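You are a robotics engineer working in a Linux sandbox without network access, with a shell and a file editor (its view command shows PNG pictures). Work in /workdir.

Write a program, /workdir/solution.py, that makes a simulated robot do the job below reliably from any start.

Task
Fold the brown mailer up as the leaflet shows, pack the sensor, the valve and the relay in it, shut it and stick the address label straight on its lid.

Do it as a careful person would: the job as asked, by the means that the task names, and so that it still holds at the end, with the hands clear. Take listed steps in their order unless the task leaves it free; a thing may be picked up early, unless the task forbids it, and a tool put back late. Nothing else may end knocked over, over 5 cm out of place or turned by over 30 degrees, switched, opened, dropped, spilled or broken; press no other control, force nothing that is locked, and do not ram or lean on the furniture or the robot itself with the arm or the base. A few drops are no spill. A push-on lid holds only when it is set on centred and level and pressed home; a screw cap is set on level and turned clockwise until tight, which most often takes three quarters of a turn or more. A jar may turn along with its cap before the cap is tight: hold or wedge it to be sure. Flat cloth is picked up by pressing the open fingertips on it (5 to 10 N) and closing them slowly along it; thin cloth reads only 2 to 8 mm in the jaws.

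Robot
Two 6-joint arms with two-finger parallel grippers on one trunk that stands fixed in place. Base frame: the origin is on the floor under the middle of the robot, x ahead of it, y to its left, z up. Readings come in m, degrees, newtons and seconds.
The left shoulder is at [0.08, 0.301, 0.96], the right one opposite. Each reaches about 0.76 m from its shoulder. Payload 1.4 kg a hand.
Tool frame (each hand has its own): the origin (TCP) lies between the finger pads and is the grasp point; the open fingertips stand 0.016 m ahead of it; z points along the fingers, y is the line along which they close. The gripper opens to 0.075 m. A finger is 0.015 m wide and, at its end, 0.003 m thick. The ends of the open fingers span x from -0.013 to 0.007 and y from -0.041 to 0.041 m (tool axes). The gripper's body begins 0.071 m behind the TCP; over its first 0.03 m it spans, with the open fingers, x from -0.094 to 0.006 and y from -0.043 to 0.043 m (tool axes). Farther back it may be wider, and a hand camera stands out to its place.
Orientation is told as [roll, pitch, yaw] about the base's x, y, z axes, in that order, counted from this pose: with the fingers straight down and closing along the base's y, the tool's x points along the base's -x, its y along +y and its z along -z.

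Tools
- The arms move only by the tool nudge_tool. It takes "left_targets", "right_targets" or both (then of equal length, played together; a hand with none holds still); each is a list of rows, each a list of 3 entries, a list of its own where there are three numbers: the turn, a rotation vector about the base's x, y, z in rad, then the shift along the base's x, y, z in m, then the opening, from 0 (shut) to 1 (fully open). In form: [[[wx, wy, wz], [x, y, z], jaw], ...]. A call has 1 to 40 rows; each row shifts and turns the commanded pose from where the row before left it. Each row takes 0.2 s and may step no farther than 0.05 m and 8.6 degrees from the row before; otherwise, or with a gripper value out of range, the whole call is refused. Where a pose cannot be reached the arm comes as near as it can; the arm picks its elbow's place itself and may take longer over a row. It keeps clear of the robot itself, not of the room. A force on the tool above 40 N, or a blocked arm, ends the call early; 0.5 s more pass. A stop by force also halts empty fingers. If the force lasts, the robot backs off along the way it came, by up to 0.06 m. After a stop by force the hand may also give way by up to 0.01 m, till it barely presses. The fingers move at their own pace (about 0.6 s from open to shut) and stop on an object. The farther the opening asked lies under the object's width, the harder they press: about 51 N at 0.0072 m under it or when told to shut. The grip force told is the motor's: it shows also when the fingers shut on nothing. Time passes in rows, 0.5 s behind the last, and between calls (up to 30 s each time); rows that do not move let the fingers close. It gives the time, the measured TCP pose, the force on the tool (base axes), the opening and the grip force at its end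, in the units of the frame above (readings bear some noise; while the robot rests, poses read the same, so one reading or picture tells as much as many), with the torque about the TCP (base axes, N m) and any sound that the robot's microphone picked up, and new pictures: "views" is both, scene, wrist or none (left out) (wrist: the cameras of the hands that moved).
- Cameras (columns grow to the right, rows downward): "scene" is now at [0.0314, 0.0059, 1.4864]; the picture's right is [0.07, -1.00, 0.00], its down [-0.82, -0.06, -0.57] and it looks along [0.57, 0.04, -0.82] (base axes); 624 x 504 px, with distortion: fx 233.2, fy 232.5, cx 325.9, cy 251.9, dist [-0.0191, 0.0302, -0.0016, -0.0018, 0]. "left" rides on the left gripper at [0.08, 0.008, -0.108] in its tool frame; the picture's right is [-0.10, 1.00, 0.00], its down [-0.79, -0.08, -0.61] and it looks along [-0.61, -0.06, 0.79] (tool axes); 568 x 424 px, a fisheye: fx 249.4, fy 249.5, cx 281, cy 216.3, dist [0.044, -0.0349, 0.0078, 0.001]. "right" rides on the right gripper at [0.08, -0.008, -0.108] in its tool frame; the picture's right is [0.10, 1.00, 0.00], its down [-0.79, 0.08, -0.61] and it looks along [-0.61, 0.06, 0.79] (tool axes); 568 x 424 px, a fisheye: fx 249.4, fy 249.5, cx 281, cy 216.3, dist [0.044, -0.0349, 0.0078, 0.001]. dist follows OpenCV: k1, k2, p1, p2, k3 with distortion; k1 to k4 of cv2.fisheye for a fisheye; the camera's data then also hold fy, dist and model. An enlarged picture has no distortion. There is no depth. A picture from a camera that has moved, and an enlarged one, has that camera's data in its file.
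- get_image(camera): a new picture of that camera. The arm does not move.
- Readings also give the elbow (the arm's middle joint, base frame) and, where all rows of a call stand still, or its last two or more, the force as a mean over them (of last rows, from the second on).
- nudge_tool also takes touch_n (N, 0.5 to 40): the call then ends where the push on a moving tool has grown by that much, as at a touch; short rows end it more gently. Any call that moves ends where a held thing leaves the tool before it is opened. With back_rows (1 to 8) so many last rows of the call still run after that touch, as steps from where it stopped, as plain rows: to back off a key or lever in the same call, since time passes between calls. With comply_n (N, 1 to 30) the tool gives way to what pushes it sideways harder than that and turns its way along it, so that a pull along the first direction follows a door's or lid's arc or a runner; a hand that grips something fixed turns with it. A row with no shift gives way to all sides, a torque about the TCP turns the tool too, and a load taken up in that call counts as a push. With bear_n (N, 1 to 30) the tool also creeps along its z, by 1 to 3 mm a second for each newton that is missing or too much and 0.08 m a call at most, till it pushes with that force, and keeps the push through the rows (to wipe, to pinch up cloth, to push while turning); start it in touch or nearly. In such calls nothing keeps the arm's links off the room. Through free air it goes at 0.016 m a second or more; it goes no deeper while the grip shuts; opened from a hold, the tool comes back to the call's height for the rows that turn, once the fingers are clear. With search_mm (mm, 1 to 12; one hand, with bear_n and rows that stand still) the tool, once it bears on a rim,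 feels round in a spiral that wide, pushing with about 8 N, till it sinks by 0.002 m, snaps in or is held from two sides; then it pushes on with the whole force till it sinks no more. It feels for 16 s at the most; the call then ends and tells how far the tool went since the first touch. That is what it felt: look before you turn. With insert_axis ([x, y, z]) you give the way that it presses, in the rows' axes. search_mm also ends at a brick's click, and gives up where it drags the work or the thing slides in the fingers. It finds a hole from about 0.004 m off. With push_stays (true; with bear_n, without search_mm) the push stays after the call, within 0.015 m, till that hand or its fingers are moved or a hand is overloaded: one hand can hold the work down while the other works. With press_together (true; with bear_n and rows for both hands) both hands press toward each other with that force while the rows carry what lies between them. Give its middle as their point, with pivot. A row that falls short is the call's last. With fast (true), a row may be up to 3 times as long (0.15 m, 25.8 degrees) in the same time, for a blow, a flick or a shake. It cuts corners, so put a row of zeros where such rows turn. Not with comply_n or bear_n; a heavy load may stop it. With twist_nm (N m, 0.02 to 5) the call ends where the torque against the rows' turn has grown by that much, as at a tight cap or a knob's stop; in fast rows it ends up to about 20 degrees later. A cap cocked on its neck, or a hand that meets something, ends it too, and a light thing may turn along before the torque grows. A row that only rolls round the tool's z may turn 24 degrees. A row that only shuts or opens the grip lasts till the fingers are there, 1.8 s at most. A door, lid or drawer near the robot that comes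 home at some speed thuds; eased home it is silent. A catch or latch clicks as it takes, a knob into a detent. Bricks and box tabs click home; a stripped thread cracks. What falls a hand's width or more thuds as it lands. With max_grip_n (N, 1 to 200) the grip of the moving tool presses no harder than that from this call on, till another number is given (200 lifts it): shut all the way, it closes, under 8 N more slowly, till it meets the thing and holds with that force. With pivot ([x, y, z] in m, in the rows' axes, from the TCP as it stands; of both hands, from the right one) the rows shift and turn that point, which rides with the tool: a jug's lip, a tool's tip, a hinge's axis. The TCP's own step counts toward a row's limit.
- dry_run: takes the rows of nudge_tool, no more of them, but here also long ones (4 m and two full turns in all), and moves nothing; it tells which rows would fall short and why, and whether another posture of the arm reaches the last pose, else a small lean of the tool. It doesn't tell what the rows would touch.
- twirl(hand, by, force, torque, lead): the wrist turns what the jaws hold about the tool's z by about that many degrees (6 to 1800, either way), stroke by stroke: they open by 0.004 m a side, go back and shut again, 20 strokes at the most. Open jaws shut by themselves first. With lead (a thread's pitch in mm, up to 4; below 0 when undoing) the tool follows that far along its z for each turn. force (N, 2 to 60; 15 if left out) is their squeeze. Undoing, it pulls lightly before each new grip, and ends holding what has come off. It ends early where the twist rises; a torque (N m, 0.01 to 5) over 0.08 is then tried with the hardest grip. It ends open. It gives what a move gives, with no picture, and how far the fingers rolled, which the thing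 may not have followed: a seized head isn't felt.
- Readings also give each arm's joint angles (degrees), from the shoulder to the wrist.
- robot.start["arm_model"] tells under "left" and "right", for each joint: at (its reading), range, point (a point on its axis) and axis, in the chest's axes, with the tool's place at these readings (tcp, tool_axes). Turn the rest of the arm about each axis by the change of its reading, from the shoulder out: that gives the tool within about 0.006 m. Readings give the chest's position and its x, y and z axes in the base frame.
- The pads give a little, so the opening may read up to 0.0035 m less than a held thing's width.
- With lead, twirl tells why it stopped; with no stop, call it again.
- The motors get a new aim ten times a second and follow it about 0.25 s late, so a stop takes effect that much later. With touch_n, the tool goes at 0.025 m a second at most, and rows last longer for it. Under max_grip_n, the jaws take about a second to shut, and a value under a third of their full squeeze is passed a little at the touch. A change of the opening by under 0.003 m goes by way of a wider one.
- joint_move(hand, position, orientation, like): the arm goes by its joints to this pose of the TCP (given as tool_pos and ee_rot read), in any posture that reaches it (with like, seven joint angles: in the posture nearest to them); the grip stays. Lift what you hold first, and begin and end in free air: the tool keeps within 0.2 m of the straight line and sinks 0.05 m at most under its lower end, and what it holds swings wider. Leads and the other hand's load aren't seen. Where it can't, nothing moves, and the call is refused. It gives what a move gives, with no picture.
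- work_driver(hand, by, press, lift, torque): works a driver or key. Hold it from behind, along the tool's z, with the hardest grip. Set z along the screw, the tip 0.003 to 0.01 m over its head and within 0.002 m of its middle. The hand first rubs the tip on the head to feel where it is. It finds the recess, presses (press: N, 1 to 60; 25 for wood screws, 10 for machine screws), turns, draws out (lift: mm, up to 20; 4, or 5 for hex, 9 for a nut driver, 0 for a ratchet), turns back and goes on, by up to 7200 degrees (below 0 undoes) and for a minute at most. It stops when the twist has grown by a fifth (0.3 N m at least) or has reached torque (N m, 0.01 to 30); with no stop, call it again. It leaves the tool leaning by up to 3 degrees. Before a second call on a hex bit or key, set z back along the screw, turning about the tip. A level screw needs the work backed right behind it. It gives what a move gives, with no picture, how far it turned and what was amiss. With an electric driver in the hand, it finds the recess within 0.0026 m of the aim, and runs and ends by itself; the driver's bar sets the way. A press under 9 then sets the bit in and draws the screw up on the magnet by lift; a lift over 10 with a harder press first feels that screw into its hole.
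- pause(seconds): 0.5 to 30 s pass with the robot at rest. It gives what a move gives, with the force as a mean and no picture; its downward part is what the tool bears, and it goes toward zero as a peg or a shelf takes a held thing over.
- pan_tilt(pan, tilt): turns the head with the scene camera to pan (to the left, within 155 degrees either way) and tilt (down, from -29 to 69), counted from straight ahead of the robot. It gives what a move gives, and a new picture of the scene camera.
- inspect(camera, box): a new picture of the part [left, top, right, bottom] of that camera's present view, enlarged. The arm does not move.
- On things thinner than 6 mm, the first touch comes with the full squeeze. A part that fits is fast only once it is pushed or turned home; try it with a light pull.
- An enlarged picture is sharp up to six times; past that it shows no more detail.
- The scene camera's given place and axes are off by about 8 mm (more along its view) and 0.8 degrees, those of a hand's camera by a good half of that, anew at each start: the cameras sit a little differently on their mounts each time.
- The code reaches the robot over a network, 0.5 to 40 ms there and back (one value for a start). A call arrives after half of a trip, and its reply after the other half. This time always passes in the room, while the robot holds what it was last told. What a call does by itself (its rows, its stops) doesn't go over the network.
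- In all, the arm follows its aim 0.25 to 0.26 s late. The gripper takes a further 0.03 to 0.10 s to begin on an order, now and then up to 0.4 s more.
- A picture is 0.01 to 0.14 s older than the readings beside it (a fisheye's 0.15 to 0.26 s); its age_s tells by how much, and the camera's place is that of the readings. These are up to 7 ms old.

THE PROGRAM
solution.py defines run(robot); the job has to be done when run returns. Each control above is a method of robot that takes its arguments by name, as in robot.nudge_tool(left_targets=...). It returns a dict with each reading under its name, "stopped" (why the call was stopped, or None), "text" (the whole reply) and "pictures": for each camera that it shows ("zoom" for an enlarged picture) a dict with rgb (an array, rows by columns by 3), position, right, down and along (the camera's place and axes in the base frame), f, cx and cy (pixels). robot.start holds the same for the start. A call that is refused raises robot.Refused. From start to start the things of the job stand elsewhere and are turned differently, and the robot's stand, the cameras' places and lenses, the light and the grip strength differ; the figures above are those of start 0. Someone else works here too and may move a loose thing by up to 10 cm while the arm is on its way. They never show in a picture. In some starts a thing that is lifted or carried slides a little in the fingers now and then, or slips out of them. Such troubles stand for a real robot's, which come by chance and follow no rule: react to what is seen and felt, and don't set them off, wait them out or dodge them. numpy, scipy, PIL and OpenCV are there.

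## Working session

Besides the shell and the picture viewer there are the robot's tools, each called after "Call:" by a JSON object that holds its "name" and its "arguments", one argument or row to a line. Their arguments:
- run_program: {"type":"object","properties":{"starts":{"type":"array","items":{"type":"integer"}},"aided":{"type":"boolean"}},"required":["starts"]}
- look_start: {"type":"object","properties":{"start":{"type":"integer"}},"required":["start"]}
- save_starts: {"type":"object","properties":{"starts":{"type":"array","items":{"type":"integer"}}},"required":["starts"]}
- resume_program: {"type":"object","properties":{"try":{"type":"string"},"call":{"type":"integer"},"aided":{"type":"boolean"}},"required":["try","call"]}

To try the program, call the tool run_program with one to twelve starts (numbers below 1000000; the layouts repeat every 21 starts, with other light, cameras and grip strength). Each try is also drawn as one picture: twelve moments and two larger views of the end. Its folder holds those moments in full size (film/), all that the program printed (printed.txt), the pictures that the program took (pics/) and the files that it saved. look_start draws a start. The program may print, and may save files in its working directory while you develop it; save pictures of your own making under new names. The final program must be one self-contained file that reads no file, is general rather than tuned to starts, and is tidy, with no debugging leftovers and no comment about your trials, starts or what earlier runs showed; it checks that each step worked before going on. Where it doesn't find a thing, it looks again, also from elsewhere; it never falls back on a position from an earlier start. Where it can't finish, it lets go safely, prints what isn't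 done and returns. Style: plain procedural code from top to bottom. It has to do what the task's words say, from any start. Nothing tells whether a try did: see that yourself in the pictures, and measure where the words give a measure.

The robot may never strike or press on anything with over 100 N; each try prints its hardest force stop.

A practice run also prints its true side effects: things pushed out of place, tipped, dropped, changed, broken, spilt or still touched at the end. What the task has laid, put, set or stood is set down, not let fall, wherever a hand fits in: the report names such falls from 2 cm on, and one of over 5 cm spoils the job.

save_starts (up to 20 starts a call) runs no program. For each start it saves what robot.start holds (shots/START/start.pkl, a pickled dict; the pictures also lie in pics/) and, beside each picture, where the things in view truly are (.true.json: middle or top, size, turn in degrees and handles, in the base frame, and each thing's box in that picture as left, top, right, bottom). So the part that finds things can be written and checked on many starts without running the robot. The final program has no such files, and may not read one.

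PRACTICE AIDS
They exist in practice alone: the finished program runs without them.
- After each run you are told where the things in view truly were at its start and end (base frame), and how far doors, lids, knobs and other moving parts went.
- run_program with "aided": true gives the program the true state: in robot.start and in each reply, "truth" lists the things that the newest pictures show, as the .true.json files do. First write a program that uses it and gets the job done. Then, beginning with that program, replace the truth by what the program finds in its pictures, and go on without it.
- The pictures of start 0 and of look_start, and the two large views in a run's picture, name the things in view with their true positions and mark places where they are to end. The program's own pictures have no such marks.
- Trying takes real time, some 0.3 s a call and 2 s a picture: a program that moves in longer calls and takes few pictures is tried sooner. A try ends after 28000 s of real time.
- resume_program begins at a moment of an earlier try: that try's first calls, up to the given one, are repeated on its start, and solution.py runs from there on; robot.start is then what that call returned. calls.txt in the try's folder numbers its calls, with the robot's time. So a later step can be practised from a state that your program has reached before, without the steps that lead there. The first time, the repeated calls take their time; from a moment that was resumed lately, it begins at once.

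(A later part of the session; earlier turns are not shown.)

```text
truly, at the start (base frame, m): brown mailer middle [0.328, 0.038, 0.741], turned -60.0 degrees; sensor middle [0.407, 0.38, 0.748], turned 40.0 degrees; brown mailer inside top [0.332, 0.04, 0.743], turned -60.0 degrees; valve middle [0.319, 0.337, 0.749], turned -57.0 degrees; relay middle [0.505, 0.307, 0.75], turned -98.0 degrees; address label middle [0.465, -0.396, 0.815], turned -53.0 degrees; brown mailer front wall middle [0.249, -0.008, 0.741], turned to 0.0 degrees (shut 90.0, open 0.0); brown mailer right front ear middle [0.308, -0.108, 0.741], turned to -0.0 degrees (shut 90.0, open 0.0); brown mailer left lid wing middle [0.433, 0.22, 0.741], turned to 0.0 degrees (shut 90.0, open 0.0); brown mailer left back ear middle [0.349, 0.183, 0.741], turned to 0.0 degrees (shut 90.0, open 0.0); brown mailer right outer wall middle [0.391, -0.072, 0.741], turned to -0.0 degrees (shut 90.0, open 0.0); brown mailer left front ear middle [0.192, 0.094, 0.741], turned to -0.0 degrees (shut 90.0, open 0.0); brown mailer left inner wall middle [0.23, 0.209, 0.741], turned to 0.0 degrees (shut 90.0, open 0.0); brown mailer right wall top middle [0.409, -0.103, 0.741], turned to 0.0 degrees (shut 90.0, open 0.0); brown mailer left wall top middle [0.248, 0.178, 0.741], turned to -0.0 degrees (shut 90.0, open 0.0); brown mailer left outer wall middle [0.266, 0.147, 0.741], turned to -0.0 degrees (shut 90.0, open 0.0)
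truly, at the end (base frame, m): brown mailer middle [0.407, -0.026, 0.741], turned -84.0 degrees; address label middle [0.409, -0.048, 0.806], turned -82.0 degrees; label feeder middle [0.495, -0.373, 0.777], turned -53.0 degrees; brown mailer right wall top middle [0.416, -0.116, 0.807], turned to 87.7 degrees (shut 90.0, open 0.0); brown mailer left wall top middle [0.398, 0.064, 0.807], turned to 87.6 degrees (shut 90.0, open 0.0); brown mailer right outer wall middle [0.416, -0.119, 0.774], turned to 89.6 degrees (shut 90.0, open 0.0); brown mailer right inner wall middle [0.415, -0.112, 0.775], turned to 91.7 degrees (shut 90.0, open 0.0); brown mailer right lid wing middle [0.419, -0.107, 0.78], turned to 91.6 degrees (shut 90.0, open 0.0); brown mailer left outer wall middle [0.397, 0.067, 0.774], turned to 89.6 degrees (shut 90.0, open 0.0); brown mailer left inner wall middle [0.398, 0.06, 0.775], turned to 91.7 degrees (shut 90.0, open 0.0); brown mailer left lid wing middle [0.402, 0.056, 0.78], turned to 89.2 degrees (shut 90.0, open 0.0); brown mailer front wall middle [0.349, -0.032, 0.774], turned to 91.1 degrees (shut 90.0, open 0.0); brown mailer tuck flap middle [0.352, -0.032, 0.773], turned to 85.7 degrees (shut 90.0, open 0.0); brown mailer lid middle [0.41, -0.026, 0.804], turned to 93.7 degrees (shut 90.0, open 0.0)
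truly, parts that move: brown mailer front wall turns from 90 (shut) to 0 (open) degrees: 0 at the start, 0 to 161.5 on the way, 91.1 at the end; brown mailer right front ear turns from 90 (shut) to 0 (open) degrees: -0 at the start, -78 to 172 on the way, 89.5 at the end; brown mailer left lid wing turns from 90 (shut) to 0 (open) degrees: 0 at the start, 0 to 172 on the way, 89.2 at the end; brown mailer left back ear turns from 90 (shut) to 0 (open) degrees: 0 at the start, 0 to 172 on the way, 89.5 at the end; brown mailer right outer wall turns from 90 (shut) to 0 (open) degrees: -0 at the start, -0 to 90.4 on the way, 89.6 at the end; brown mailer left front ear turns from 90 (shut) to 0 (open) degrees: -0 at the start, -78 to 172 on the way, 89.5 at the end; brown mailer left inner wall turns from 90 (shut) to 0 (open) degrees: 0 at the start, 0 to 111.7 on the way, 91.7 at the end; brown mailer right wall top turns from 90 (shut) to 0 (open) degrees: 0 at the start, 0 to 98.9 on the way, 87.7 at the end
The label lies 5 mm and 2.0 degrees off its place.
The mailer is folded, packed, shut and labelled.

start 303: the program ran to its end; ended at 1034 s after 555 calls; force stops 1, the hardest at 40 N; side effects: none; picture: runs/082_start303/film.png
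truly, at the start (base frame, m): brown mailer middle [0.371, -0.023, 0.741], turned -95.0 degrees; sensor middle [0.407, 0.294, 0.748], turned -88.0 degrees; brown mailer inside top [0.375, -0.024, 0.743], turned -95.0 degrees; valve middle [0.479, 0.212, 0.749], turned -100.0 degrees; relay middle [0.33, 0.267, 0.75], turned 9.0 degrees; address label middle [0.569, -0.414, 0.815], turned -105.0 degrees; brown mailer right front ear middle [0.271, -0.131, 0.741], turned to -0.0 degrees (shut 90.0, open 0.0); brown mailer right outer wall middle [0.36, -0.149, 0.741], turned to -0.0 degrees (shut 90.0, open 0.0); brown mailer left inner wall middle [0.389, 0.173, 0.741], turned to 0.0 degrees (shut 90.0, open 0.0); brown mailer front wall middle [0.28, -0.015, 0.741], turned to 0.0 degrees (shut 90.0, open 0.0); brown mailer right wall top middle [0.357, -0.185, 0.741], turned to 0.0 degrees (shut 90.0, open 0.0); brown mailer left wall top middle [0.386, 0.138, 0.741], turned to 0.0 degrees (shut 90.0, open 0.0); brown mailer right inner wall middle [0.353, -0.22, 0.741], turned to 0.0 degrees (shut 90.0, open 0.0); brown mailer right back ear middle [0.451, -0.147, 0.741], turned to 0.0 degrees (shut 90.0, open 0.0); brown mailer left outer wall middle [0.383, 0.102, 0.741], turned to -0.0 degrees (shut 90.0, open 0.0); brown mailer back wall middle [0.463, -0.032, 0.741], turned to -0.0 degrees (shut 90.0, open 0.0)
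truly, at the end (base frame, m): brown mailer middle [0.403, -0.02, 0.741], turned -93.0 degrees; address label middle [0.401, -0.04, 0.806], turned -92.0 degrees; brown mailer right wall top middle [0.398, -0.11, 0.807], turned to 88.2 degrees (shut 90.0, open 0.0); brown mailer right outer wall middle [0.398, -0.114, 0.774], turned to 89.6 degrees (shut 90.0, open 0.0); brown mailer right inner wall middle [0.398, -0.106, 0.775], turned to 91.2 degrees (shut 90.0, open 0.0); brown mailer right lid wing middle [0.401, -0.102, 0.78], turned to 90.9 degrees (shut 90.0, open 0.0); brown mailer left wall top middle [0.408, 0.07, 0.806], turned to 92.7 degrees (shut 90.0, open 0.0); label feeder middle [0.605, -0.423, 0.777], turned -105.0 degrees; brown mailer left outer wall middle [0.408, 0.073, 0.774], turned to 89.6 degrees (shut 90.0, open 0.0); brown mailer left inner wall middle [0.407, 0.066, 0.774], turned to 86.6 degrees (shut 90.0, open 0.0); brown mailer left lid wing middle [0.41, 0.062, 0.78], turned to 89.1 degrees (shut 90.0, open 0.0); brown mailer front wall middle [0.344, -0.017, 0.774], turned to 90.4 degrees (shut 90.0, open 0.0); brown mailer tuck flap middle [0.348, -0.017, 0.773], turned to 86.4 degrees (shut 90.0, open 0.0); brown mailer lid middle [0.405, -0.02, 0.804], turned to 93.0 degrees (shut 90.0, open 0.0)
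truly, parts that move: brown mailer right front ear turns from 90 (shut) to 0 (open) degrees: -0 at the start, -78.5 to 172 on the way, 89.5 at the end; brown mailer right outer wall turns from 90 (shut) to 0 (open) degrees: -0 at the start, -0 to 90.4 on the way, 89.6 at the end; brown mailer left inner wall turns from 90 (shut) to 0 (open) degrees: 0 at the start, 0 to 110.4 on the way, 86.6 at the end; brown mailer front wall turns from 90 (shut) to 0 (open) degrees: 0 at the start, 0 to 161.6 on the way, 90.4 at the end; brown mailer right wall top turns from 90 (shut) to 0 (open) degrees: 0 at the start, 0 to 90.5 on the way, 88.2 at the end; brown mailer left wall top turns from 90 (shut) to 0 (open) degrees: 0 at the start, 0 to 97.8 on the way, 92.7 at the end; brown mailer right inner wall turns from 90 (shut) to 0 (open) degrees: 0 at the start, 0 to 107.4 on the way, 91.2 at the end; brown mailer right back ear turns from 90 (shut) to 0 (open) degrees: 0 at the start, 0 to 172 on the way, 89.5 at the end
The label lies 3 mm and 1.1 degrees off its place.
The mailer is folded, packed, shut and labelled.

start 306: the program ran to its end; ended at 959 s after 507 calls; force stops 0; side effects: none; picture: runs/082_start306/film.png
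truly, at the start (base frame, m): brown mailer middle [0.434, -0.038, 0.741], turned -122.0 degrees; sensor middle [0.343, 0.166, 0.748], turned 138.0 degrees; brown mailer inside top [0.438, -0.04, 0.743], turned -122.0 degrees; valve middle [0.352, 0.286, 0.749], turned 103.0 degrees; relay middle [0.612, 0.298, 0.75], turned 16.0 degrees; address label middle [0.389, -0.476, 0.815], turned -60.0 degrees; brown mailer right front ear middle [0.296, -0.089, 0.741], turned to -0.0 degrees (shut 90.0, open 0.0); brown mailer left front ear middle [0.419, 0.108, 0.741], turned to -0.0 degrees (shut 90.0, open 0.0); brown mailer right wall top middle [0.349, -0.175, 0.741], turned to 0.0 degrees (shut 90.0, open 0.0); brown mailer right outer wall middle [0.368, -0.145, 0.741], turned to -0.0 degrees (shut 90.0, open 0.0); brown mailer right inner wall middle [0.33, -0.205, 0.741], turned to 0.0 degrees (shut 90.0, open 0.0); brown mailer front wall middle [0.357, 0.01, 0.741], turned to 0.0 degrees (shut 90.0, open 0.0); brown mailer left outer wall middle [0.501, 0.069, 0.741], turned to -0.0 degrees (shut 90.0, open 0.0); brown mailer right back ear middle [0.449, -0.184, 0.741], turned to 0.0 degrees (shut 90.0, open 0.0); brown mailer left wall top middle [0.52, 0.099, 0.741], turned to 0.0 degrees (shut 90.0, open 0.0); brown mailer left inner wall middle [0.539, 0.129, 0.741], turned to 0.0 degrees (shut 90.0, open 0.0)
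truly, at the end (base frame, m): brown mailer middle [0.384, -0.032, 0.741], turned -89.0 degrees; address label middle [0.384, -0.053, 0.806], turned -88.0 degrees; label feeder middle [0.422, -0.458, 0.777], turned -60.0 degrees; brown mailer right wall top middle [0.386, -0.123, 0.807], turned to 87.5 degrees (shut 90.0, open 0.0); brown mailer right outer wall middle [0.386, -0.126, 0.774], turned to 89.6 degrees (shut 90.0, open 0.0); brown mailer right inner wall middle [0.386, -0.119, 0.775], turned to 91.9 degrees (shut 90.0, open 0.0); brown mailer right lid wing middle [0.392, -0.114, 0.78], turned to 90.3 degrees (shut 90.0, open 0.0); brown mailer left wall top middle [0.382, 0.058, 0.806], turned to 93.2 degrees (shut 90.0, open 0.0); brown mailer right back ear middle [0.42, -0.122, 0.774], turned to 89.5 degrees (shut 90.0, open 0.0); brown mailer left outer wall middle [0.382, 0.061, 0.774], turned to 89.6 degrees (shut 90.0, open 0.0); brown mailer left inner wall middle [0.382, 0.054, 0.774], turned to 86.1 degrees (shut 90.0, open 0.0); brown mailer left lid wing middle [0.388, 0.05, 0.78], turned to 90.2 degrees (shut 90.0, open 0.0); brown mailer left back ear middle [0.417, 0.058, 0.774], turned to 89.5 degrees (shut 90.0, open 0.0); brown mailer front wall middle [0.326, -0.034, 0.774], turned to 91.1 degrees (shut 90.0, open 0.0); brown mailer tuck flap middle [0.33, -0.034, 0.773], turned to 83.6 degrees (shut 90.0, open 0.0); brown mailer lid middle [0.389, -0.032, 0.804], turned to 95.6 degrees (shut 90.0, open 0.0)
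truly, parts that move: brown mailer right front ear turns from 90 (shut) to 0 (open) degrees: -0 at the start, -78 to 172 on the way, 89.5 at the end; brown mailer left front ear turns from 90 (shut) to 0 (open) degrees: -0 at the start, -78 to 172 on the way, 89.5 at the end; brown mailer right wall top turns from 90 (shut) to 0 (open) degrees: 0 at the start, 0 to 90.8 on the way, 87.5 at the end; brown mailer right outer wall turns from 90 (shut) to 0 (open) degrees: -0 at the start, -0 to 90.5 on the way, 89.6 at the end; brown mailer right inner wall turns from 90 (shut) to 0 (open) degrees: 0 at the start, 0 to 107.3 on the way, 91.9 at the end; brown mailer front wall turns from 90 (shut) to 0 (open) degrees: 0 at the start, 0 to 161.3 on the way, 91.1 at the end; brown mailer left outer wall turns from 90 (shut) to 0 (open) degrees: -0 at the start, -0 to 90.4 on the way, 89.6 at the end; brown mailer right back ear turns from 90 (shut) to 0 (open) degrees: 0 at the start, 0 to 172 on the way, 89.5 at the end
The label lies 4 mm and 0.9 degrees off its place.
The mailer is folded, packed, shut and labelled.

start 314: the program ran to its end; ended at 949 s after 501 calls; force stops 0; side effects: none; picture: runs/082_start314/film.png
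truly, at the start (base frame, m): brown mailer middle [0.443, 0.078, 0.741], turned -99.0 degrees; sensor middle [0.377, 0.333, 0.748], turned 36.0 degrees; brown mailer inside top [0.447, 0.077, 0.743], turned -99.0 degrees; valve middle [0.493, 0.398, 0.749], turned 166.0 degrees; relay middle [0.555, 0.332, 0.75], turned -152.0 degrees; address label middle [0.535, -0.276, 0.815], turned -124.0 degrees; brown mailer right front ear middle [0.335, -0.022, 0.741], turned to -0.0 degrees (shut 90.0, open 0.0); brown mailer right outer wall middle [0.422, -0.046, 0.741], turned to -0.0 degrees (shut 90.0, open 0.0); brown mailer front wall middle [0.353, 0.093, 0.741], turned to 0.0 degrees (shut 90.0, open 0.0); brown mailer right wall top middle [0.417, -0.082, 0.741], turned to 0.0 degrees (shut 90.0, open 0.0); brown mailer right inner wall middle [0.411, -0.116, 0.741], turned to 0.0 degrees (shut 90.0, open 0.0); brown mailer right back ear middle [0.513, -0.051, 0.741], turned to 0.0 degrees (shut 90.0, open 0.0); brown mailer left front ear middle [0.373, 0.208, 0.741], turned to -0.0 degrees (shut 90.0, open 0.0); brown mailer back wall middle [0.533, 0.063, 0.741], turned to -0.0 degrees (shut 90.0, open 0.0); brown mailer left outer wall middle [0.464, 0.202, 0.741], turned to -0.0 degrees (shut 90.0, open 0.0); brown mailer right lid wing middle [0.605, -0.056, 0.741], turned to 0.0 degrees (shut 90.0, open 0.0)
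truly, at the end (base frame, m): brown mailer middle [0.41, -0.017, 0.741], turned -91.0 degrees; address label middle [0.411, -0.043, 0.806], turned -89.0 degrees; brown mailer right wall top middle [0.408, -0.108, 0.807], turned to 89.0 degrees (shut 90.0, open 0.0); label feeder middle [0.567, -0.297, 0.777], turned -124.0 degrees; brown mailer right outer wall middle [0.408, -0.111, 0.774], turned to 89.6 degrees (shut 90.0, open 0.0); brown mailer right inner wall middle [0.408, -0.104, 0.775], turned to 90.4 degrees (shut 90.0, open 0.0); brown mailer right lid wing middle [0.413, -0.099, 0.78], turned to 91.6 degrees (shut 90.0, open 0.0); brown mailer right back ear middle [0.442, -0.108, 0.774], turned to 89.5 degrees (shut 90.0, open 0.0); brown mailer left wall top middle [0.411, 0.073, 0.807], turned to 85.8 degrees (shut 90.0, open 0.0); brown mailer left outer wall middle [0.411, 0.076, 0.774], turned to 89.6 degrees (shut 90.0, open 0.0); brown mailer left inner wall middle [0.411, 0.069, 0.775], turned to 93.6 degrees (shut 90.0, open 0.0); brown mailer left lid wing middle [0.415, 0.065, 0.78], turned to 89.2 degrees (shut 90.0, open 0.0); brown mailer left back ear middle [0.445, 0.072, 0.774], turned to 89.5 degrees (shut 90.0, open 0.0); brown mailer front wall middle [0.351, -0.017, 0.774], turned to 91.1 degrees (shut 90.0, open 0.0); brown mailer tuck flap middle [0.355, -0.017, 0.773], turned to 85.0 degrees (shut 90.0, open 0.0); brown mailer lid middle [0.413, -0.017, 0.804], turned to 94.3 degrees (shut 90.0, open 0.0)
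truly, parts that move: brown mailer right front ear turns from 90 (shut) to 0 (open) degrees: -0 at the start, -78.8 to 172 on the way, 89.5 at the end; brown mailer right outer wall turns from 90 (shut) to 0 (open) degrees: -0 at the start, -0 to 90.4 on the way, 89.6 at the end; brown mailer front wall turns from 90 (shut) to 0 (open) degrees: 0 at the start, 0 to 161.8 on the way, 91.1 at the end; brown mailer right wall top turns from 90 (shut) to 0 (open) degrees: 0 at the start, 0 to 98.2 on the way, 89 at the end; brown mailer right inner wall turns from 90 (shut) to 0 (open) degrees: 0 at the start, 0 to 110.4 on the way, 90.4 at the end; brown mailer right back ear turns from 90 (shut) to 0 (open) degrees: 0 at the start, 0 to 172 on the way, 89.5 at the end; brown mailer left front ear turns from 90 (shut) to 0 (open) degrees: -0 at the start, -78.8 to 172 on the way, 89.5 at the end; brown mailer back wall turns from 90 (shut) to 0 (open) degrees: -0 at the start, -0.1 to 91.2 on the way, 88 at the end
The label lies 8 mm and 2.0 degrees off its place.
The mailer is folded, packed, shut and labelled.
```

```bash
cd /workdir && python3 dev/last.py 082 && cat src/g_parts.py
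```

```text
# ---------------------------------------------------------------- the table

def cell(p):
    """The row and column of places in a picture from above."""
    return tuple(np.moveaxis(np.clip((np.asarray(p)[..., :2] - (100, -700)) / 3, 0, (266, 466)).round().astype(int), -1, 0))


def blank_outline(pose):
    return at(pose, np.vstack([points[0][::3] for points, _ in RIMS.values()]))


def spots(places, radius):
    """A picture from above of all that is near some places."""
    free = np.ones((267, 467), np.uint8)
    free[cell(places)] = 0
    return 3 * cv2.distanceTransform(free, cv2.DIST_L2, 5) < radius


def find_table():
    """The table's front and left edge: the first straight borders outward from the blank."""
    log = np.log(from_above(S['view'], scene_camera(S['view']), S['view']['rgb'][..., 0].astype(np.float32)) + 6)
    log[spots(blank_outline(S['box']), 45)] = np.nan
    row, column = cell(at(S['box'], [0, 50, 0]))

    def border(strip):
        step = strip[2:] - strip[:-2]
        alike = np.maximum((step > 0.055).sum(1), (step < -0.055).sum(1))
        return 3 * np.argmax(np.r_[alike > np.maximum(0.6 * np.isfinite(step).sum(1), 45), True])

    strip = log[:row + 31, max(column - 130, 0):column + 150]
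    first = max(row + 15 - border(strip[::-1]) // 3, 0)
    darkening = np.ma.median(np.ma.masked_invalid(strip[2:] - strip[:-2])[first:first + 25], 1)
    S['front'] = 115 + 3 * (first + darkening.argmax())
    first = cell([S['front'] + 30, 0])[0]
    S['edge'] = -700 + 3 * column + border(log[first:first + 150, column:].T)


def on_table(place, inside):
    return S['front'] + inside < place[0] < S['front'] + 680 and S['edge'] - 1000 + inside < place[1] < S['edge'] - inside


def map_room(parts):
    """How far each place is from the things on the table that are neither the blank nor a part."""
    log = np.log(from_above(S['view'], scene_camera(S['view']), S['view']['rgb'].astype(np.float32).mean(2)) + 6)
    busy = abs(cv2.GaussianBlur(log, (0, 0), 1) - cv2.GaussianBlur(log, (0, 0), 2.5)) > 0.05
    x, y = np.mgrid[100:900:3, -700:700:3]
    busy &= (x > S['front'] + 20) & (y < S['edge'] - 20) & (y > S['edge'] - 970)
    floor = np.mgrid[-230:231:6, -124:300:6].reshape(2, -1).T
    floor = np.c_[floor, 0 * floor[:, 0]][FLAT[floor[:, 1] + 150, floor[:, 0] + 250] > 0]
    busy &= ~spots(at(S['box'], floor), 20) & ~spots([p[:3, 3] for p in parts], 70)
    busy |= np.maximum.accumulate(busy & (x > S['front'] + 460))
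    S['room'] = np.minimum(3 * cv2.distanceTransform((~busy).astype(np.uint8), cv2.DIST_L2, 5), 200).round()


# ---------------------------------------------------------------- finding the parts
# A part's own axes: the origin is on the table under the place to grip, x runs along it.

# The height of each part, its width, and its patches from above: colour, middle, length and width.
PARTS = {'valve': (18, 27, [('dark', 28, 28, 26), ('pale', -14, 56, 27)]),
         'relay': (21, 28, [('orange', -2.5, 30, 28), ('dark', 15, 5, 28)]),
         'sensor': (17, 42, [('blue', 0, 50, 42), ('pale', 0, 37, 22)])}


def colours(pic):
    """How blue, orange, dark and pale each pixel is, from 0 to 1, beside the table round it."""
    log = np.log(cv2.GaussianBlur(pic['rgb'].astype(np.float32), (0, 0), 0.6) + 6)
    grey = (abs(pic['warm']) < 0.1) & (pic['valid'] > 0)
    grey &= log[..., 1] > np.percentile(log[..., 1][grey], 70) - 0.35
    small = cv2.resize(np.dstack([log[..., 1] * grey, grey]).astype(np.float32), None, fx=0.125, fy=0.125, interpolation=cv2.INTER_AREA)
    total, share = np.moveaxis(cv2.resize(cv2.GaussianBlur(small, (0, 0), 4), grey.shape[::-1]), -1, 0)
    light = log[..., 1] - (total + 0.01 * np.median(log[..., 1][grey])) / (share + 0.01)
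    redder = log[..., 0] - log[..., 1]
    redder = (redder - np.median(redder[grey])) * pic['valid']
    plain = np.interp(abs(pic['warm']), [0.25, 0.4], [1, 0]) * pic['valid']
    maps = dict(blue=np.interp(pic['warm'], [-0.6, -0.35], [1, 0]) * pic['valid'],
                orange=np.interp(redder, [0.24, 0.31], [0, 1]),
                dark=np.interp(light, [-0.8, -0.5], [1, 0]) * plain, pale=np.interp(light, [-0.2, 0.05], [0, 1]) * plain,
                light=np.exp(light))
    return {k: m.astype(np.float32) for k, m in maps.items()}


def part_picture(name, yaw, foot):
    """The colours of a part as they show on the plane of its top, where its foot appears shifted; 1.5 mm a pixel."""
    patches = PARTS[name][2]
    picture = np.zeros((81, 81), np.uint8)
    for drop, shown in ((foot, [i for i, p in enumerate(patches) if p[3] > 25]), (0, range(len(patches)))):
        for i in shown:
            _, x, length, width = patches[i]
            top = at(turn(Z, yaw), [(x + a * length / 2, b * width / 2, 0) for a in (1, -1) for b in (1, -1)])[:, :2]
            hull = cv2.convexHull(((np.vstack([top, top + drop])[:, ::-1] / 1.5 + 40) * 8).astype(np.int32))
            cv2.fillConvexPoly(picture, hull, 0 if np.any(drop) and patches[i][0] == 'pale' else i + 1, shift=3)
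    return {k: np.isin(picture, [i + 1 for i, p in enumerate(patches) if p[0] == k]).astype(np.float32) for k, *_ in patches}


def valve_ports(light, yaw):
    """How well each place of a picture from above shows the valve's row of three dark ports."""
    x, y = np.mgrid[-60:61:1.5, -60:61:1.5]
    u, v = x * cos(yaw) + y * sin(yaw) + 14, y * cos(yaw) - x * sin(yaw)
    body = ((abs(u) < 24) & (abs(v) < 11)).astype(np.float32)
    ports = np.interp(np.hypot(wrap(u, 16.8), v), [3.5, 6.5], [0, 1])
    ports = (body * (ports - ports[body > 0].mean())).astype(np.float32)
    total, squares, fit = (cv2.matchTemplate(a, b, cv2.TM_CCORR) for a, b in ((light, body), (light ** 2, body), (light, ports)))
    return fit / np.linalg.norm(ports) / np.sqrt((squares - total ** 2 / body.sum()).clip(0) + 2)


def without_fingers(h):
    """A picture of a hand's camera, in which the open fingers do not count."""
    pic = picture(h)
    finger = np.vstack([FINGER_EDGE, [(7, 52, -24), (7, 67, -46), (7, 67, -62), (7, 40, -62), (-96, 40, -62), (-72, 67, -46)]])
    for points in (finger, finger * [1, -1, 1], [(x, y, z) for x in (-96, 7) for y in (-50, 0, 50) for z in (-62, -110)]):
        hull = cv2.convexHull(project(pic, at(inv(S[h]['mount']), points)).astype(np.int32))
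        cv2.fillConvexPoly(pic['valid'], hull, 0)
    pic['valid'] = cv2.erode(pic['valid'], np.ones((9, 9), np.uint8))
    return pic


def see_part(name, pic, camera, least, near=None):
    """The pose of a part in a picture, where it fits at least so well; or None."""
    height, _, patches = PARTS[name]
    maps = colours(pic)
    _, _, boxes, middles = cv2.connectedComponentsWithStats((from_above(pic, camera, maps[patches[0][0]], height) > 0.5).astype(np.uint8))
    places = [np.array([100 + 3 * i, -700 + 3 * j]) for (*_, area), (j, i) in zip(boxes, middles) if 20 < area < 500]
    if near is not None:
        places = [p for p in places + [near[:2, 3]] if np.linalg.norm(p - near[:2, 3]) < 130]
    found = [(least, None)]
    for place in [np.r_[p, TABLE + height] for p in places if on_table(p, 20)]:
        x, y = np.mgrid[-105:106:1.5, -105:106:1.5]
        px = project(pic, at(inv(camera), place + np.stack([x, y, 0 * x], -1)))
        seen = {k: sample(m, px) for k, m in maps.items()}
        foot = (camera[:2, 3] - place[:2]) * height / (camera[2, 3] - TABLE)

        def fit(yaw):
            score = 0
            for k, shape in part_picture(name, yaw, foot).items():
                weight, rim = (0.4, 0) if k == 'pale' else (1, 4)
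                shape = shape - 0.6 * (cv2.dilate(shape, np.ones((2 * rim + 1, 2 * rim + 1))) - shape)
                worth = np.sqrt(shape.clip(0).sum())
                score = score + np.dstack([cv2.matchTemplate(seen[k], shape, cv2.TM_CCORR) / worth, np.full((61, 61), worth)]) * weight
            score = score[..., 0] / score[..., 1]
            _, best, _, (j, i) = cv2.minMaxLoc(0.35 * score + 0.5 * valve_ports(seen['light'], yaw) if name == 'valve' else score)
            return best, place[0] + 1.5 * (i - 30), place[1] + 1.5 * (j - 30), yaw

        rough = max(fit(yaw) for yaw in range(0, 360, 15))[3]
        best, x, y, yaw = max(fit(rough + d) for d in range(-9, 10, 3))
        debug('part', name, round(best, 2), round(x), round(y), yaw)
        found.append((best, flat_pose(x, y, yaw)))
    return max(found, key=lambda f: f[0])[1]


def find_parts(*names):
    """Finds parts with the scene camera: on the left first, then all over the table with the arms aside."""
    missing = list(names)
    for least in (0.52, 0.4):
        for x, y, half in ((480, 270, 340), (480, 330, 300), (450, 0, 250), (480, -300, 320), (680, 150, 300)):
            pic = enlarged([x, y, TABLE], half)
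            for name in list(missing):
                part = see_part(name, pic, scene_camera(pic), least)
                if part is not None:
                    S['parts'][name] = part
                    missing.remove(name)
            if not missing:
                return
            travel(**{h: [aside(h)] for h in SIDE})
    raise Failed('the %s is not to be seen' % missing[0])


# ---------------------------------------------------------------- carrying the parts

HAND = np.array([(x, y, z) for x in (-96, -45, 7) for y in (-48, 48) for z in (-62, -84)] + [(0, -42, 16), (0, 42, 16)]
                + [(x, 0, -120) for x in (50, 80, 105)] + [(x, y, z) for x in (-80, -10) for y in (-35, 35) for z in (-140, -200, -260)])
GRIP = 13.5  # how high over its foot a part is gripped
SLOTS = {'valve': (-48, 8, 19), 'relay': (48, 6, -19), 'sensor': (0, 6, 0)}  # where each lies in the box, and how the hand leans there


def gripping(pose, slant, up=0, **more):
    """The way of fingers that have a part between them; they slant along its x axis."""
    return aim([0, 0, GRIP + up], [sin(slant), 0, -cos(slant)], Y, [0, 0, 8], frame=pose, **more)


def unhindered(h, ways):
    """Whether a hand passes these ways clear of the standing box, the feeder, the leaflet and what stands beside the table."""
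    path = [ways[0]] + [w for a, b in zip(ways, ways[1:]) for w in between(h, a, {**b, 'free': True}, 45)]
    points = np.vstack([at(w['pose'], HAND) for w in path])
    x, y, z = at(inv(S['box']), points).T
    near_box = (abs(x) < 105) & (abs(y) < 72) & (z < 85) | (abs(x) < 150) & (y > 50) & (y < 110) & (z < 260)
    crowded = (S['room'][cell(points)] < 6) & (z < np.where(points[:, 0] > S['front'] + 480, 300, 90))
    beside = (points[:, 1] > S['edge'] + 20) & (points[:, 0] > S['front'] + 160) & (z < 260)
    return all(leeway(h, w['pose']) > 4 for w in ways) and not np.any(crowded | beside | near_box & (S['folds'].get('back', 0) > 45))


def route_to(goal, slant):
    """The ways that take a held part over its place; into the box they lead over the left wall."""
    if goal[2, 3] < TABLE + 1:
        return [gripping(goal, slant, 60)]
    across = at(inv(S['box']), goal[:3, 3])[0]
    return [gripping(S['box'] @ flat_pose(x, y, 90, 0), slant, 90) for x, y in ((-215, -10), (across, 0))]


def plan_grip(name, goal):
    """The hand, the part's pose as the jaws will turn it, and the slant, with which it can go to a goal; or None."""
    boxed = goal[2, 3] > TABLE + 1
    options = [(abs(skew) + abs(slant - (35 if boxed else 15)) / 2 + 25 * (spin % 180 > 0) + 60 * (h == 'right'), h, spin + skew, slant)
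               for h in (['left'] if boxed else SIDE) for spin in range(0, 360, 90 if name == 'relay' and not boxed else 180)
               for skew in (0, 12, -12, 24, -24) for slant in (range(30, 46, 5) if boxed else range(0, 61, 10))]
    for _, h, spin, slant in sorted(options):
        part = S['parts'][name] @ turn(Z, spin)
        ways = [ready(h), gripping(part, slant, 60), gripping(part, slant), gripping(part, slant, 60)] + route_to(goal, slant)[:1]
        if unhindered(h, ways + [gripping(goal, slant)] * (not boxed)):
            return h, part, slant


def drag_part(name, goal):
    """Drags a part that cannot be gripped toward a goal, with shut fingers hooked over its far edge or else on its top."""
    part, (height, _, patches) = S['parts'][name], PARTS[name]
    toward = unit((goal - part)[:3, 3] * [1, 1, 0])
    u, v, _ = -toward @ part[:3, :3]
    edge = max(x * u + (length * abs(u) + width * abs(v)) / 2 for _, x, length, width in patches)
    far = np.clip(np.linalg.norm((goal - part)[:2, 3]), 40, 110) + 10
    stroke = ((50, 80, 0), (0, 20, 0), (0, -5, 0), (0, -5, 1.5), (5, -5, 1.5), (far, -5, 1.5), (far - 5, 10, 0), (far, 60, 0))
    radial = np.degrees(np.arctan2(part[1, 3] - 300, part[0, 3] - 60))
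    for behind, swing, slant, roll in itertools.product((edge + 12, edge + 7, edge + 2, edge / 2), (0, -25, 25, -50, 50),
                                                        (30, 40, 50, 55, 60), (0, 60, -60, 80, -80)):
        frame = flat_pose(*(part[:3, 3] - behind * toward)[:2], radial + swing)
        fingers, pull = np.array([sin(slant), 0, -cos(slant)]), frame[:3, :3].T @ toward
        ways = [aim(along * pull + (height + up) * Z, fingers, at(turn(fingers, roll), Y), [6 * cos(roll), 0, 16],
                    force * (0.5 * pull * (along > 0) - Z), frame, jaw=0)
                for along, up, force in stroke]
        if all(leeway('left', w['pose']) > 4 for w in ways[1:3]) and unhindered('left', [ready('left')] + ways):
            debug('drag', round(edge), round(behind), swing, slant, roll)
            travel(left=[ready('left')] + ways[:1])
            approach('left', [shifted(ways[1], 15 * Z), ways[1]])
            move(step=10, left=ways[2:4])
            rep('left')
            move(step=10, left=ways[4:])
            travel(left=[ready('left')])
            return
    raise Failed('the %s is out of reach' % name)


def come_over(name, goal):
    """Brings a hand over a part and follows the part if it has moved; returns the grip, or None where there is none."""
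    for _ in range(3):
        plan = plan_grip(name, goal)
        if plan is None:
            return None
        h, part, slant = plan
        debug('carry', name, h, slant, round(heading(part)))
        travel(**{h: [ready(h), gripping(part, slant, 60, jaw=OPEN)]})
        seen = see_part(name, without_fingers(h), hand_camera(h), 0.39, part)
        debug('seen', None if seen is None else ((inv(S['parts'][name]) @ seen)[:2, 3], round(wrap(heading(seen) - heading(S['parts'][name]), 180))))
        near = seen is not None and np.linalg.norm((seen - part)[:2, 3]) < 15
        if near and abs(wrap(heading(seen) - heading(S['parts'][name]), 180)) < 25:
            return h, shift(*(seen - part)[:2, 3], 0) @ part, slant
        travel(**{h: [ready(h), parked(h)]})
        find_parts(name)
    plan = plan_grip(name, goal)
    if plan is not None:
        travel(**{plan[0]: [ready(plan[0]), gripping(*plan[1:], 60, jaw=OPEN)]})
    return plan


def lower(h, goal, slant):
    """Lowers a held part onto its place, and tries a little to each side where it lands on something."""
    for aside in (0, 7, -7):
        place = goal @ shift(0, aside, 0)
        move(step=12, **{h: [gripping(place, slant, 30)]})
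        settle(h, close=3, tries=2)
        move(step=6, **{h: [gripping(place, slant), gripping(place, slant, force=-Z)]})
        rep(h, 'down')
        if miss(h)[2] < 8:
            break
    move(rest=2, **{h: [gripping(place, slant, jaw=gap(h) + 8)]})
    S['carried'] = None
    move(step=12, **{h: [gripping(place, slant, 25)]})


def carry(name, goal):
    """Picks a part up and sets it down at a goal; tells whether it got there."""
    plan = come_over(name, goal)
    if plan is None:
        return False
    h, part, slant = plan
    width = PARTS[name][1]
    move(step=12, **{h: [gripping(part, slant, 30, jaw=width + 30), gripping(part, slant, 12)]})
    settle(h, close=3, tries=1)
    move(step=5, **{h: [gripping(part, slant)]})
    move(rest=3, **{h: [gripping(part, slant, jaw=0)]})
    S['carried'] = plan
    rep(h, 'grip')
    move(step=15, **{h: [gripping(part, slant, 60)]})
    route = route_to(goal, slant)
    for passed, w in enumerate(route + [None]):
        if gap(h) < 10:
            S['carried'] = None
            travel(**{h: [S[h]['way']] + route[:passed][::-1] + [ready(h)]})
            return False
        if w:
            travel(**{h: [w]})
    lower(h, goal, slant)
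    move(step=15, **{h: route[-1:]})
    travel(**{h: route[::-1] + [ready(h)]})
    return True


def free_place(name, taken):
    """A pose near the left arm, away from the places that are taken."""
    others = [p[:3, 3] for other, p in S['parts'].items() if other != name]
    x, y = np.mgrid[100:900:3, -700:700:3]
    free = ~taken & (S['room'] > 70) & (x > S['front'] + 60) & (y < S['edge'] - 55) & (np.hypot(x - 60, y - 300) < 620)
    for p in others:
        free &= np.hypot((x - p[0]) / 105, (y - p[1]) / 85) > 1
    if not free.any():
        raise Failed('there is no room for the %s' % name)
    best = np.argmin(np.where(free, np.hypot(x - 520, y - 330), 1e9))
    return flat_pose(x.flat[best], y.flat[best], 0)


def put_aside(name, taken):
    """Sets a part down near the left arm, or drags it closer where there is no grip for that."""
    goal = free_place(name, taken)
    if plan_grip(name, goal) is None:
        drag_part(name, goal)
    else:
        carry(name, goal)


def clear_away(taken):
    """Takes the parts off the places that the blank and the hands need."""
    for _ in range(10):
        name = next((name for name, part in S['parts'].items() if taken[cell(part[:3, 3])]), None)
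        if name is None:
            return
        put_aside(name, cv2.dilate(taken.astype(np.uint8), np.ones((7, 7))) > 0)
        park()
        find_parts(*PARTS)
    raise Failed('the parts cannot be cleared away')


def in_box(part):
    x, y, _ = at(inv(S['box']), part[:3, 3])
    return abs(x) < 85 and abs(y) < 58


def pack(name):
    """Lays a part in its place in the box."""
    x, y, lean = SLOTS[name]
    for _ in range(6):
        find_parts(name)
        if in_box(S['parts'][name]):
            return
        goal = S['box'] @ flat_pose(x, y, 90, CARD + abs(lean) / 5) @ turn(X, lean, GRIP * Z)
        if plan_grip(name, goal) is None:
            put_aside(name, spots(area(S['box'], 170, -130, 400), 60))
            done = False
        else:
            done = carry(name, goal)
        check(5, lid=4)
        pic = enlarged(at(S['box'], [0, 0, 20]), 200)
        part = see_part(name, pic, scene_camera(pic), 0.4, goal)
        debug('packed', name, done, None if part is None else (at(inv(S['box']), part[:3, 3])[:2], round(heading(inv(S['box']) @ part))), parts_truth())
        if done and part is not None and in_box(part):
            S['parts'][name] = part
            return
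    raise Failed('the %s cannot be packed' % name)


# ---------------------------------------------------------------- bringing the blank into place

MIDDLE = shift(0, 35, 0)  # the point round which it is turned


def area(pose, half, near, far):
    """Points all over an oblong before the mailer's pose."""
    return at(pose, [(x, y, 0) for x in np.linspace(-half, half, half // 6) for y in np.linspace(near, far, (far - near) // 12)])


def crowding(points, wanted):
    return np.sum((wanted - S['room'][cell(points)]).clip(0) ** 2, -1) / wanted ** 2


def walls_pose(pose):
    """Where the side walls are rolled: as near as the trunk and the table's edge allow."""
    return flat_pose(max(380, S['front'] + 68), pose[1, 3], -90)


def work_pose():
    """Where the blank can be folded with room for the hands, and with the fewest parts in the way."""
    def cost(pose):
        x, y = pose[:2, 3]
        hands = np.vstack([area(pose, 320, -55, 85), area(pose, 190, -85, 200)])
        beyond = max(np.hypot(walls_pose(pose)[0, 3] + 40, 210 - abs(y)) - 478, 0)  # the nearer arm has to reach a back ear
        return (30 * crowding(hands, 10) + 10 * crowding(blank_outline(pose), 10) + abs(y) + 3 * max(y + 400 - S['edge'], 0)
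                + 5 * beyond - x)

    return min((flat_pose(max(x, S['front'] + 100), y, -90) for x in (383, 389, 395) for y in range(-100, 141, 10)), key=cost)


def swept_by(route):
    """The blank's outline at the stations of a route of (x, y, yaw) of its middle."""
    stations = np.vstack([np.linspace(a, b, 10) for a, b in zip(route, route[1:])])
    outline = blank_outline(inv(MIDDLE))[::2, :2] @ [1, 1j]
    points = outline * np.exp(1j * np.radians(stations[:, 2:])) + (stations[:, :2] @ [1, 1j])[:, None]
    return np.stack([points.real, points.imag], -1)


def station(pose):
    return np.array([*(pose @ MIDDLE)[:2, 3], heading(pose)])


def plan_route(goal):
    """The route to a pose that keeps the blank off the feeder and the leaflet, straight or by way of a place to turn."""
    def cost(route):
        swept = swept_by(route)
        left = max(swept[..., 1].max() + 150 - S['edge'], 0)
        return 5 * crowding(swept, 18).max() + left / 10 + len(route) + abs(np.diff(route, axis=0)).sum() / 100

    a, b = station(S['box']), station(goal)
    short = wrap(b[2] - a[2])
    routes = []
    for spin in [short] + [short - 360 * np.sign(short)] * bool(abs(short) > 100):
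        end = np.r_[b[:2], a[2] + spin]
        routes += [np.array([a, end])] + [np.array([a] + [(x, y, a[2] + t * spin) for t in turns] + [end])
                                         for x in range(int(b[0]) - 30, int(b[0]) + 60, 30) for y in range(-120, 151, 30)
                                         for turns in ([0], [0.5], [1], [0, 1])]
    return min(routes, key=cost)


def solid_spot(point):
    """The nearest place on the flat blank that is clear of its edges, creases and slots."""
    plain = cv2.dilate(FLAT, np.ones((33, 39))) == cv2.erode(FLAT, np.ones((33, 39)))
    places = np.argwhere(plain & (FLAT > 0))[:, ::-1] - (250, 150)
    return places[np.linalg.norm(places - point[:2], axis=1).argmin()]


def slide(goal):
    """Drags the blank toward (x, y, yaw) with the shut fingers of both hands, turning it by 50 degrees at the most."""
    start = station(S['box'])
    spin = wrap(goal[2] - start[2])
    path = np.r_[goal[:2] - start[:2], spin] / (abs(spin) // 50 + 1)

    def pressing(h, t, down, drag=0):
        s = SIDE[h]
        spot = solid_spot(at(MIDDLE @ turn(Z, -start[2] - 0.5 * path[2]), [0, 100 * s, 0]))
        places = [at(flat_pose(*(start + u * path)) @ inv(MIDDLE), [*spot, CARD + 1]) for u in (t, t + 0.01)]
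        radial = (places[0] - [60, 300 * s, 0]) * [1, 1, 0]
        fingers = unit(radial) * np.clip((np.linalg.norm(radial) - 420) / 250, 0, 0.8) - Z
        return aim(places[0], fingers, at(turn(Z, (t - 0.5) * path[2]), Y), frame=np.eye(4), jaw=0,
                   force=down * (drag * unit(places[1] - places[0]) - Z))

    travel(**{h: [shifted(pressing(h, 0, 0), 90 * Z, jaw=0), shifted(pressing(h, 0, 0), 20 * Z)] for h in SIDE})
    move(step=8, **{h: [pressing(h, 0, 0), pressing(h, 0, 7)] for h in SIDE})
    move(step=15, rest=1, **{h: [pressing(h, t, 7, 0.55) for t in np.linspace(0, 1, 6)] for h in SIDE})
    lift(left=0, right=0)
    S['box'] = flat_pose(*(start + path)) @ inv(MIDDLE)
    park()
    look(moved=25, half=330)


def slide_to(stop, slack):
    for _ in range(11):
        off = stop - station(S['box'])
        if max(np.linalg.norm(off[:2]) / 12, abs(wrap(off[2])) / 3.5) < slack:
            return
        slide(stop)
    raise Failed('the blank does not slide into place')


def place_blank():
    """Clears the parts away and slides the blank to where it is to be folded."""
    goal = S['place'] = work_pose()
    route = plan_route(goal)
    debug('route', route)
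    later = S['later'] = shutting_pose(goal)
    hands = np.vstack([area(goal, 285, -45, 20), area(goal, 170, -130, 125), area(later, 165, -130, 400), blank_outline(goal)])
    clear_away(spots(swept_by(route), 55) | spots(hands, 50))
    for stop in route[1:-1]:
        slide_to(stop, 2)
    slide_to(route[-1], 1)


def shutting_pose(pose):
    """Where the box is packed and shut."""
    x = max(418, S['front'] + 72)
    liked = np.interp(pose[1, 3], [20, 60], [-30, 10])
    y = min(range(-100, 141, 10), key=lambda y: 30 * crowding(area(flat_pose(x, y, -90), 125, -85, 85), 10) + abs(y - liked))
    return flat_pose(x, y, -90)


def drag_box(goal, slack=1):
    """Takes the box to a pose by its front wall."""
    for _ in range(3):
        if max(np.linalg.norm((goal - S['box'])[:2, 3]) / 10, abs(wrap(heading(goal) - heading(S['box']))) / 2.5) < slack:
            return
        h = 'left' if S['box'][1, 3] > 60 else 'right'
        hold = on_front_wall(h, 0)
        travel(**{h: [idle(hold, 90, jaw=36), idle(hold, 45)]})
        settle(h, close=3, tries=2)
        move(step=12, **{h: [hold] + [{**hold, 'jaw': 0}] * 4})
        pull = 0.6 * unit((goal - S['box'])[:3, 3])
        S['box'] = goal
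        move(step=10, rest=1, **{h: [{**on_front_wall(h, 0), 'force': pull}]})
        lift(90, **{h: 36})
        park()
        look(moved=8, unsure={'lid': 4})


def on_front_wall(h, down):
    return aim([-30 * SIDE[h], -61, 42], [0.45 * SIDE[h], 0, -1], SIDE[h] * Y, force=-down * Z)
```

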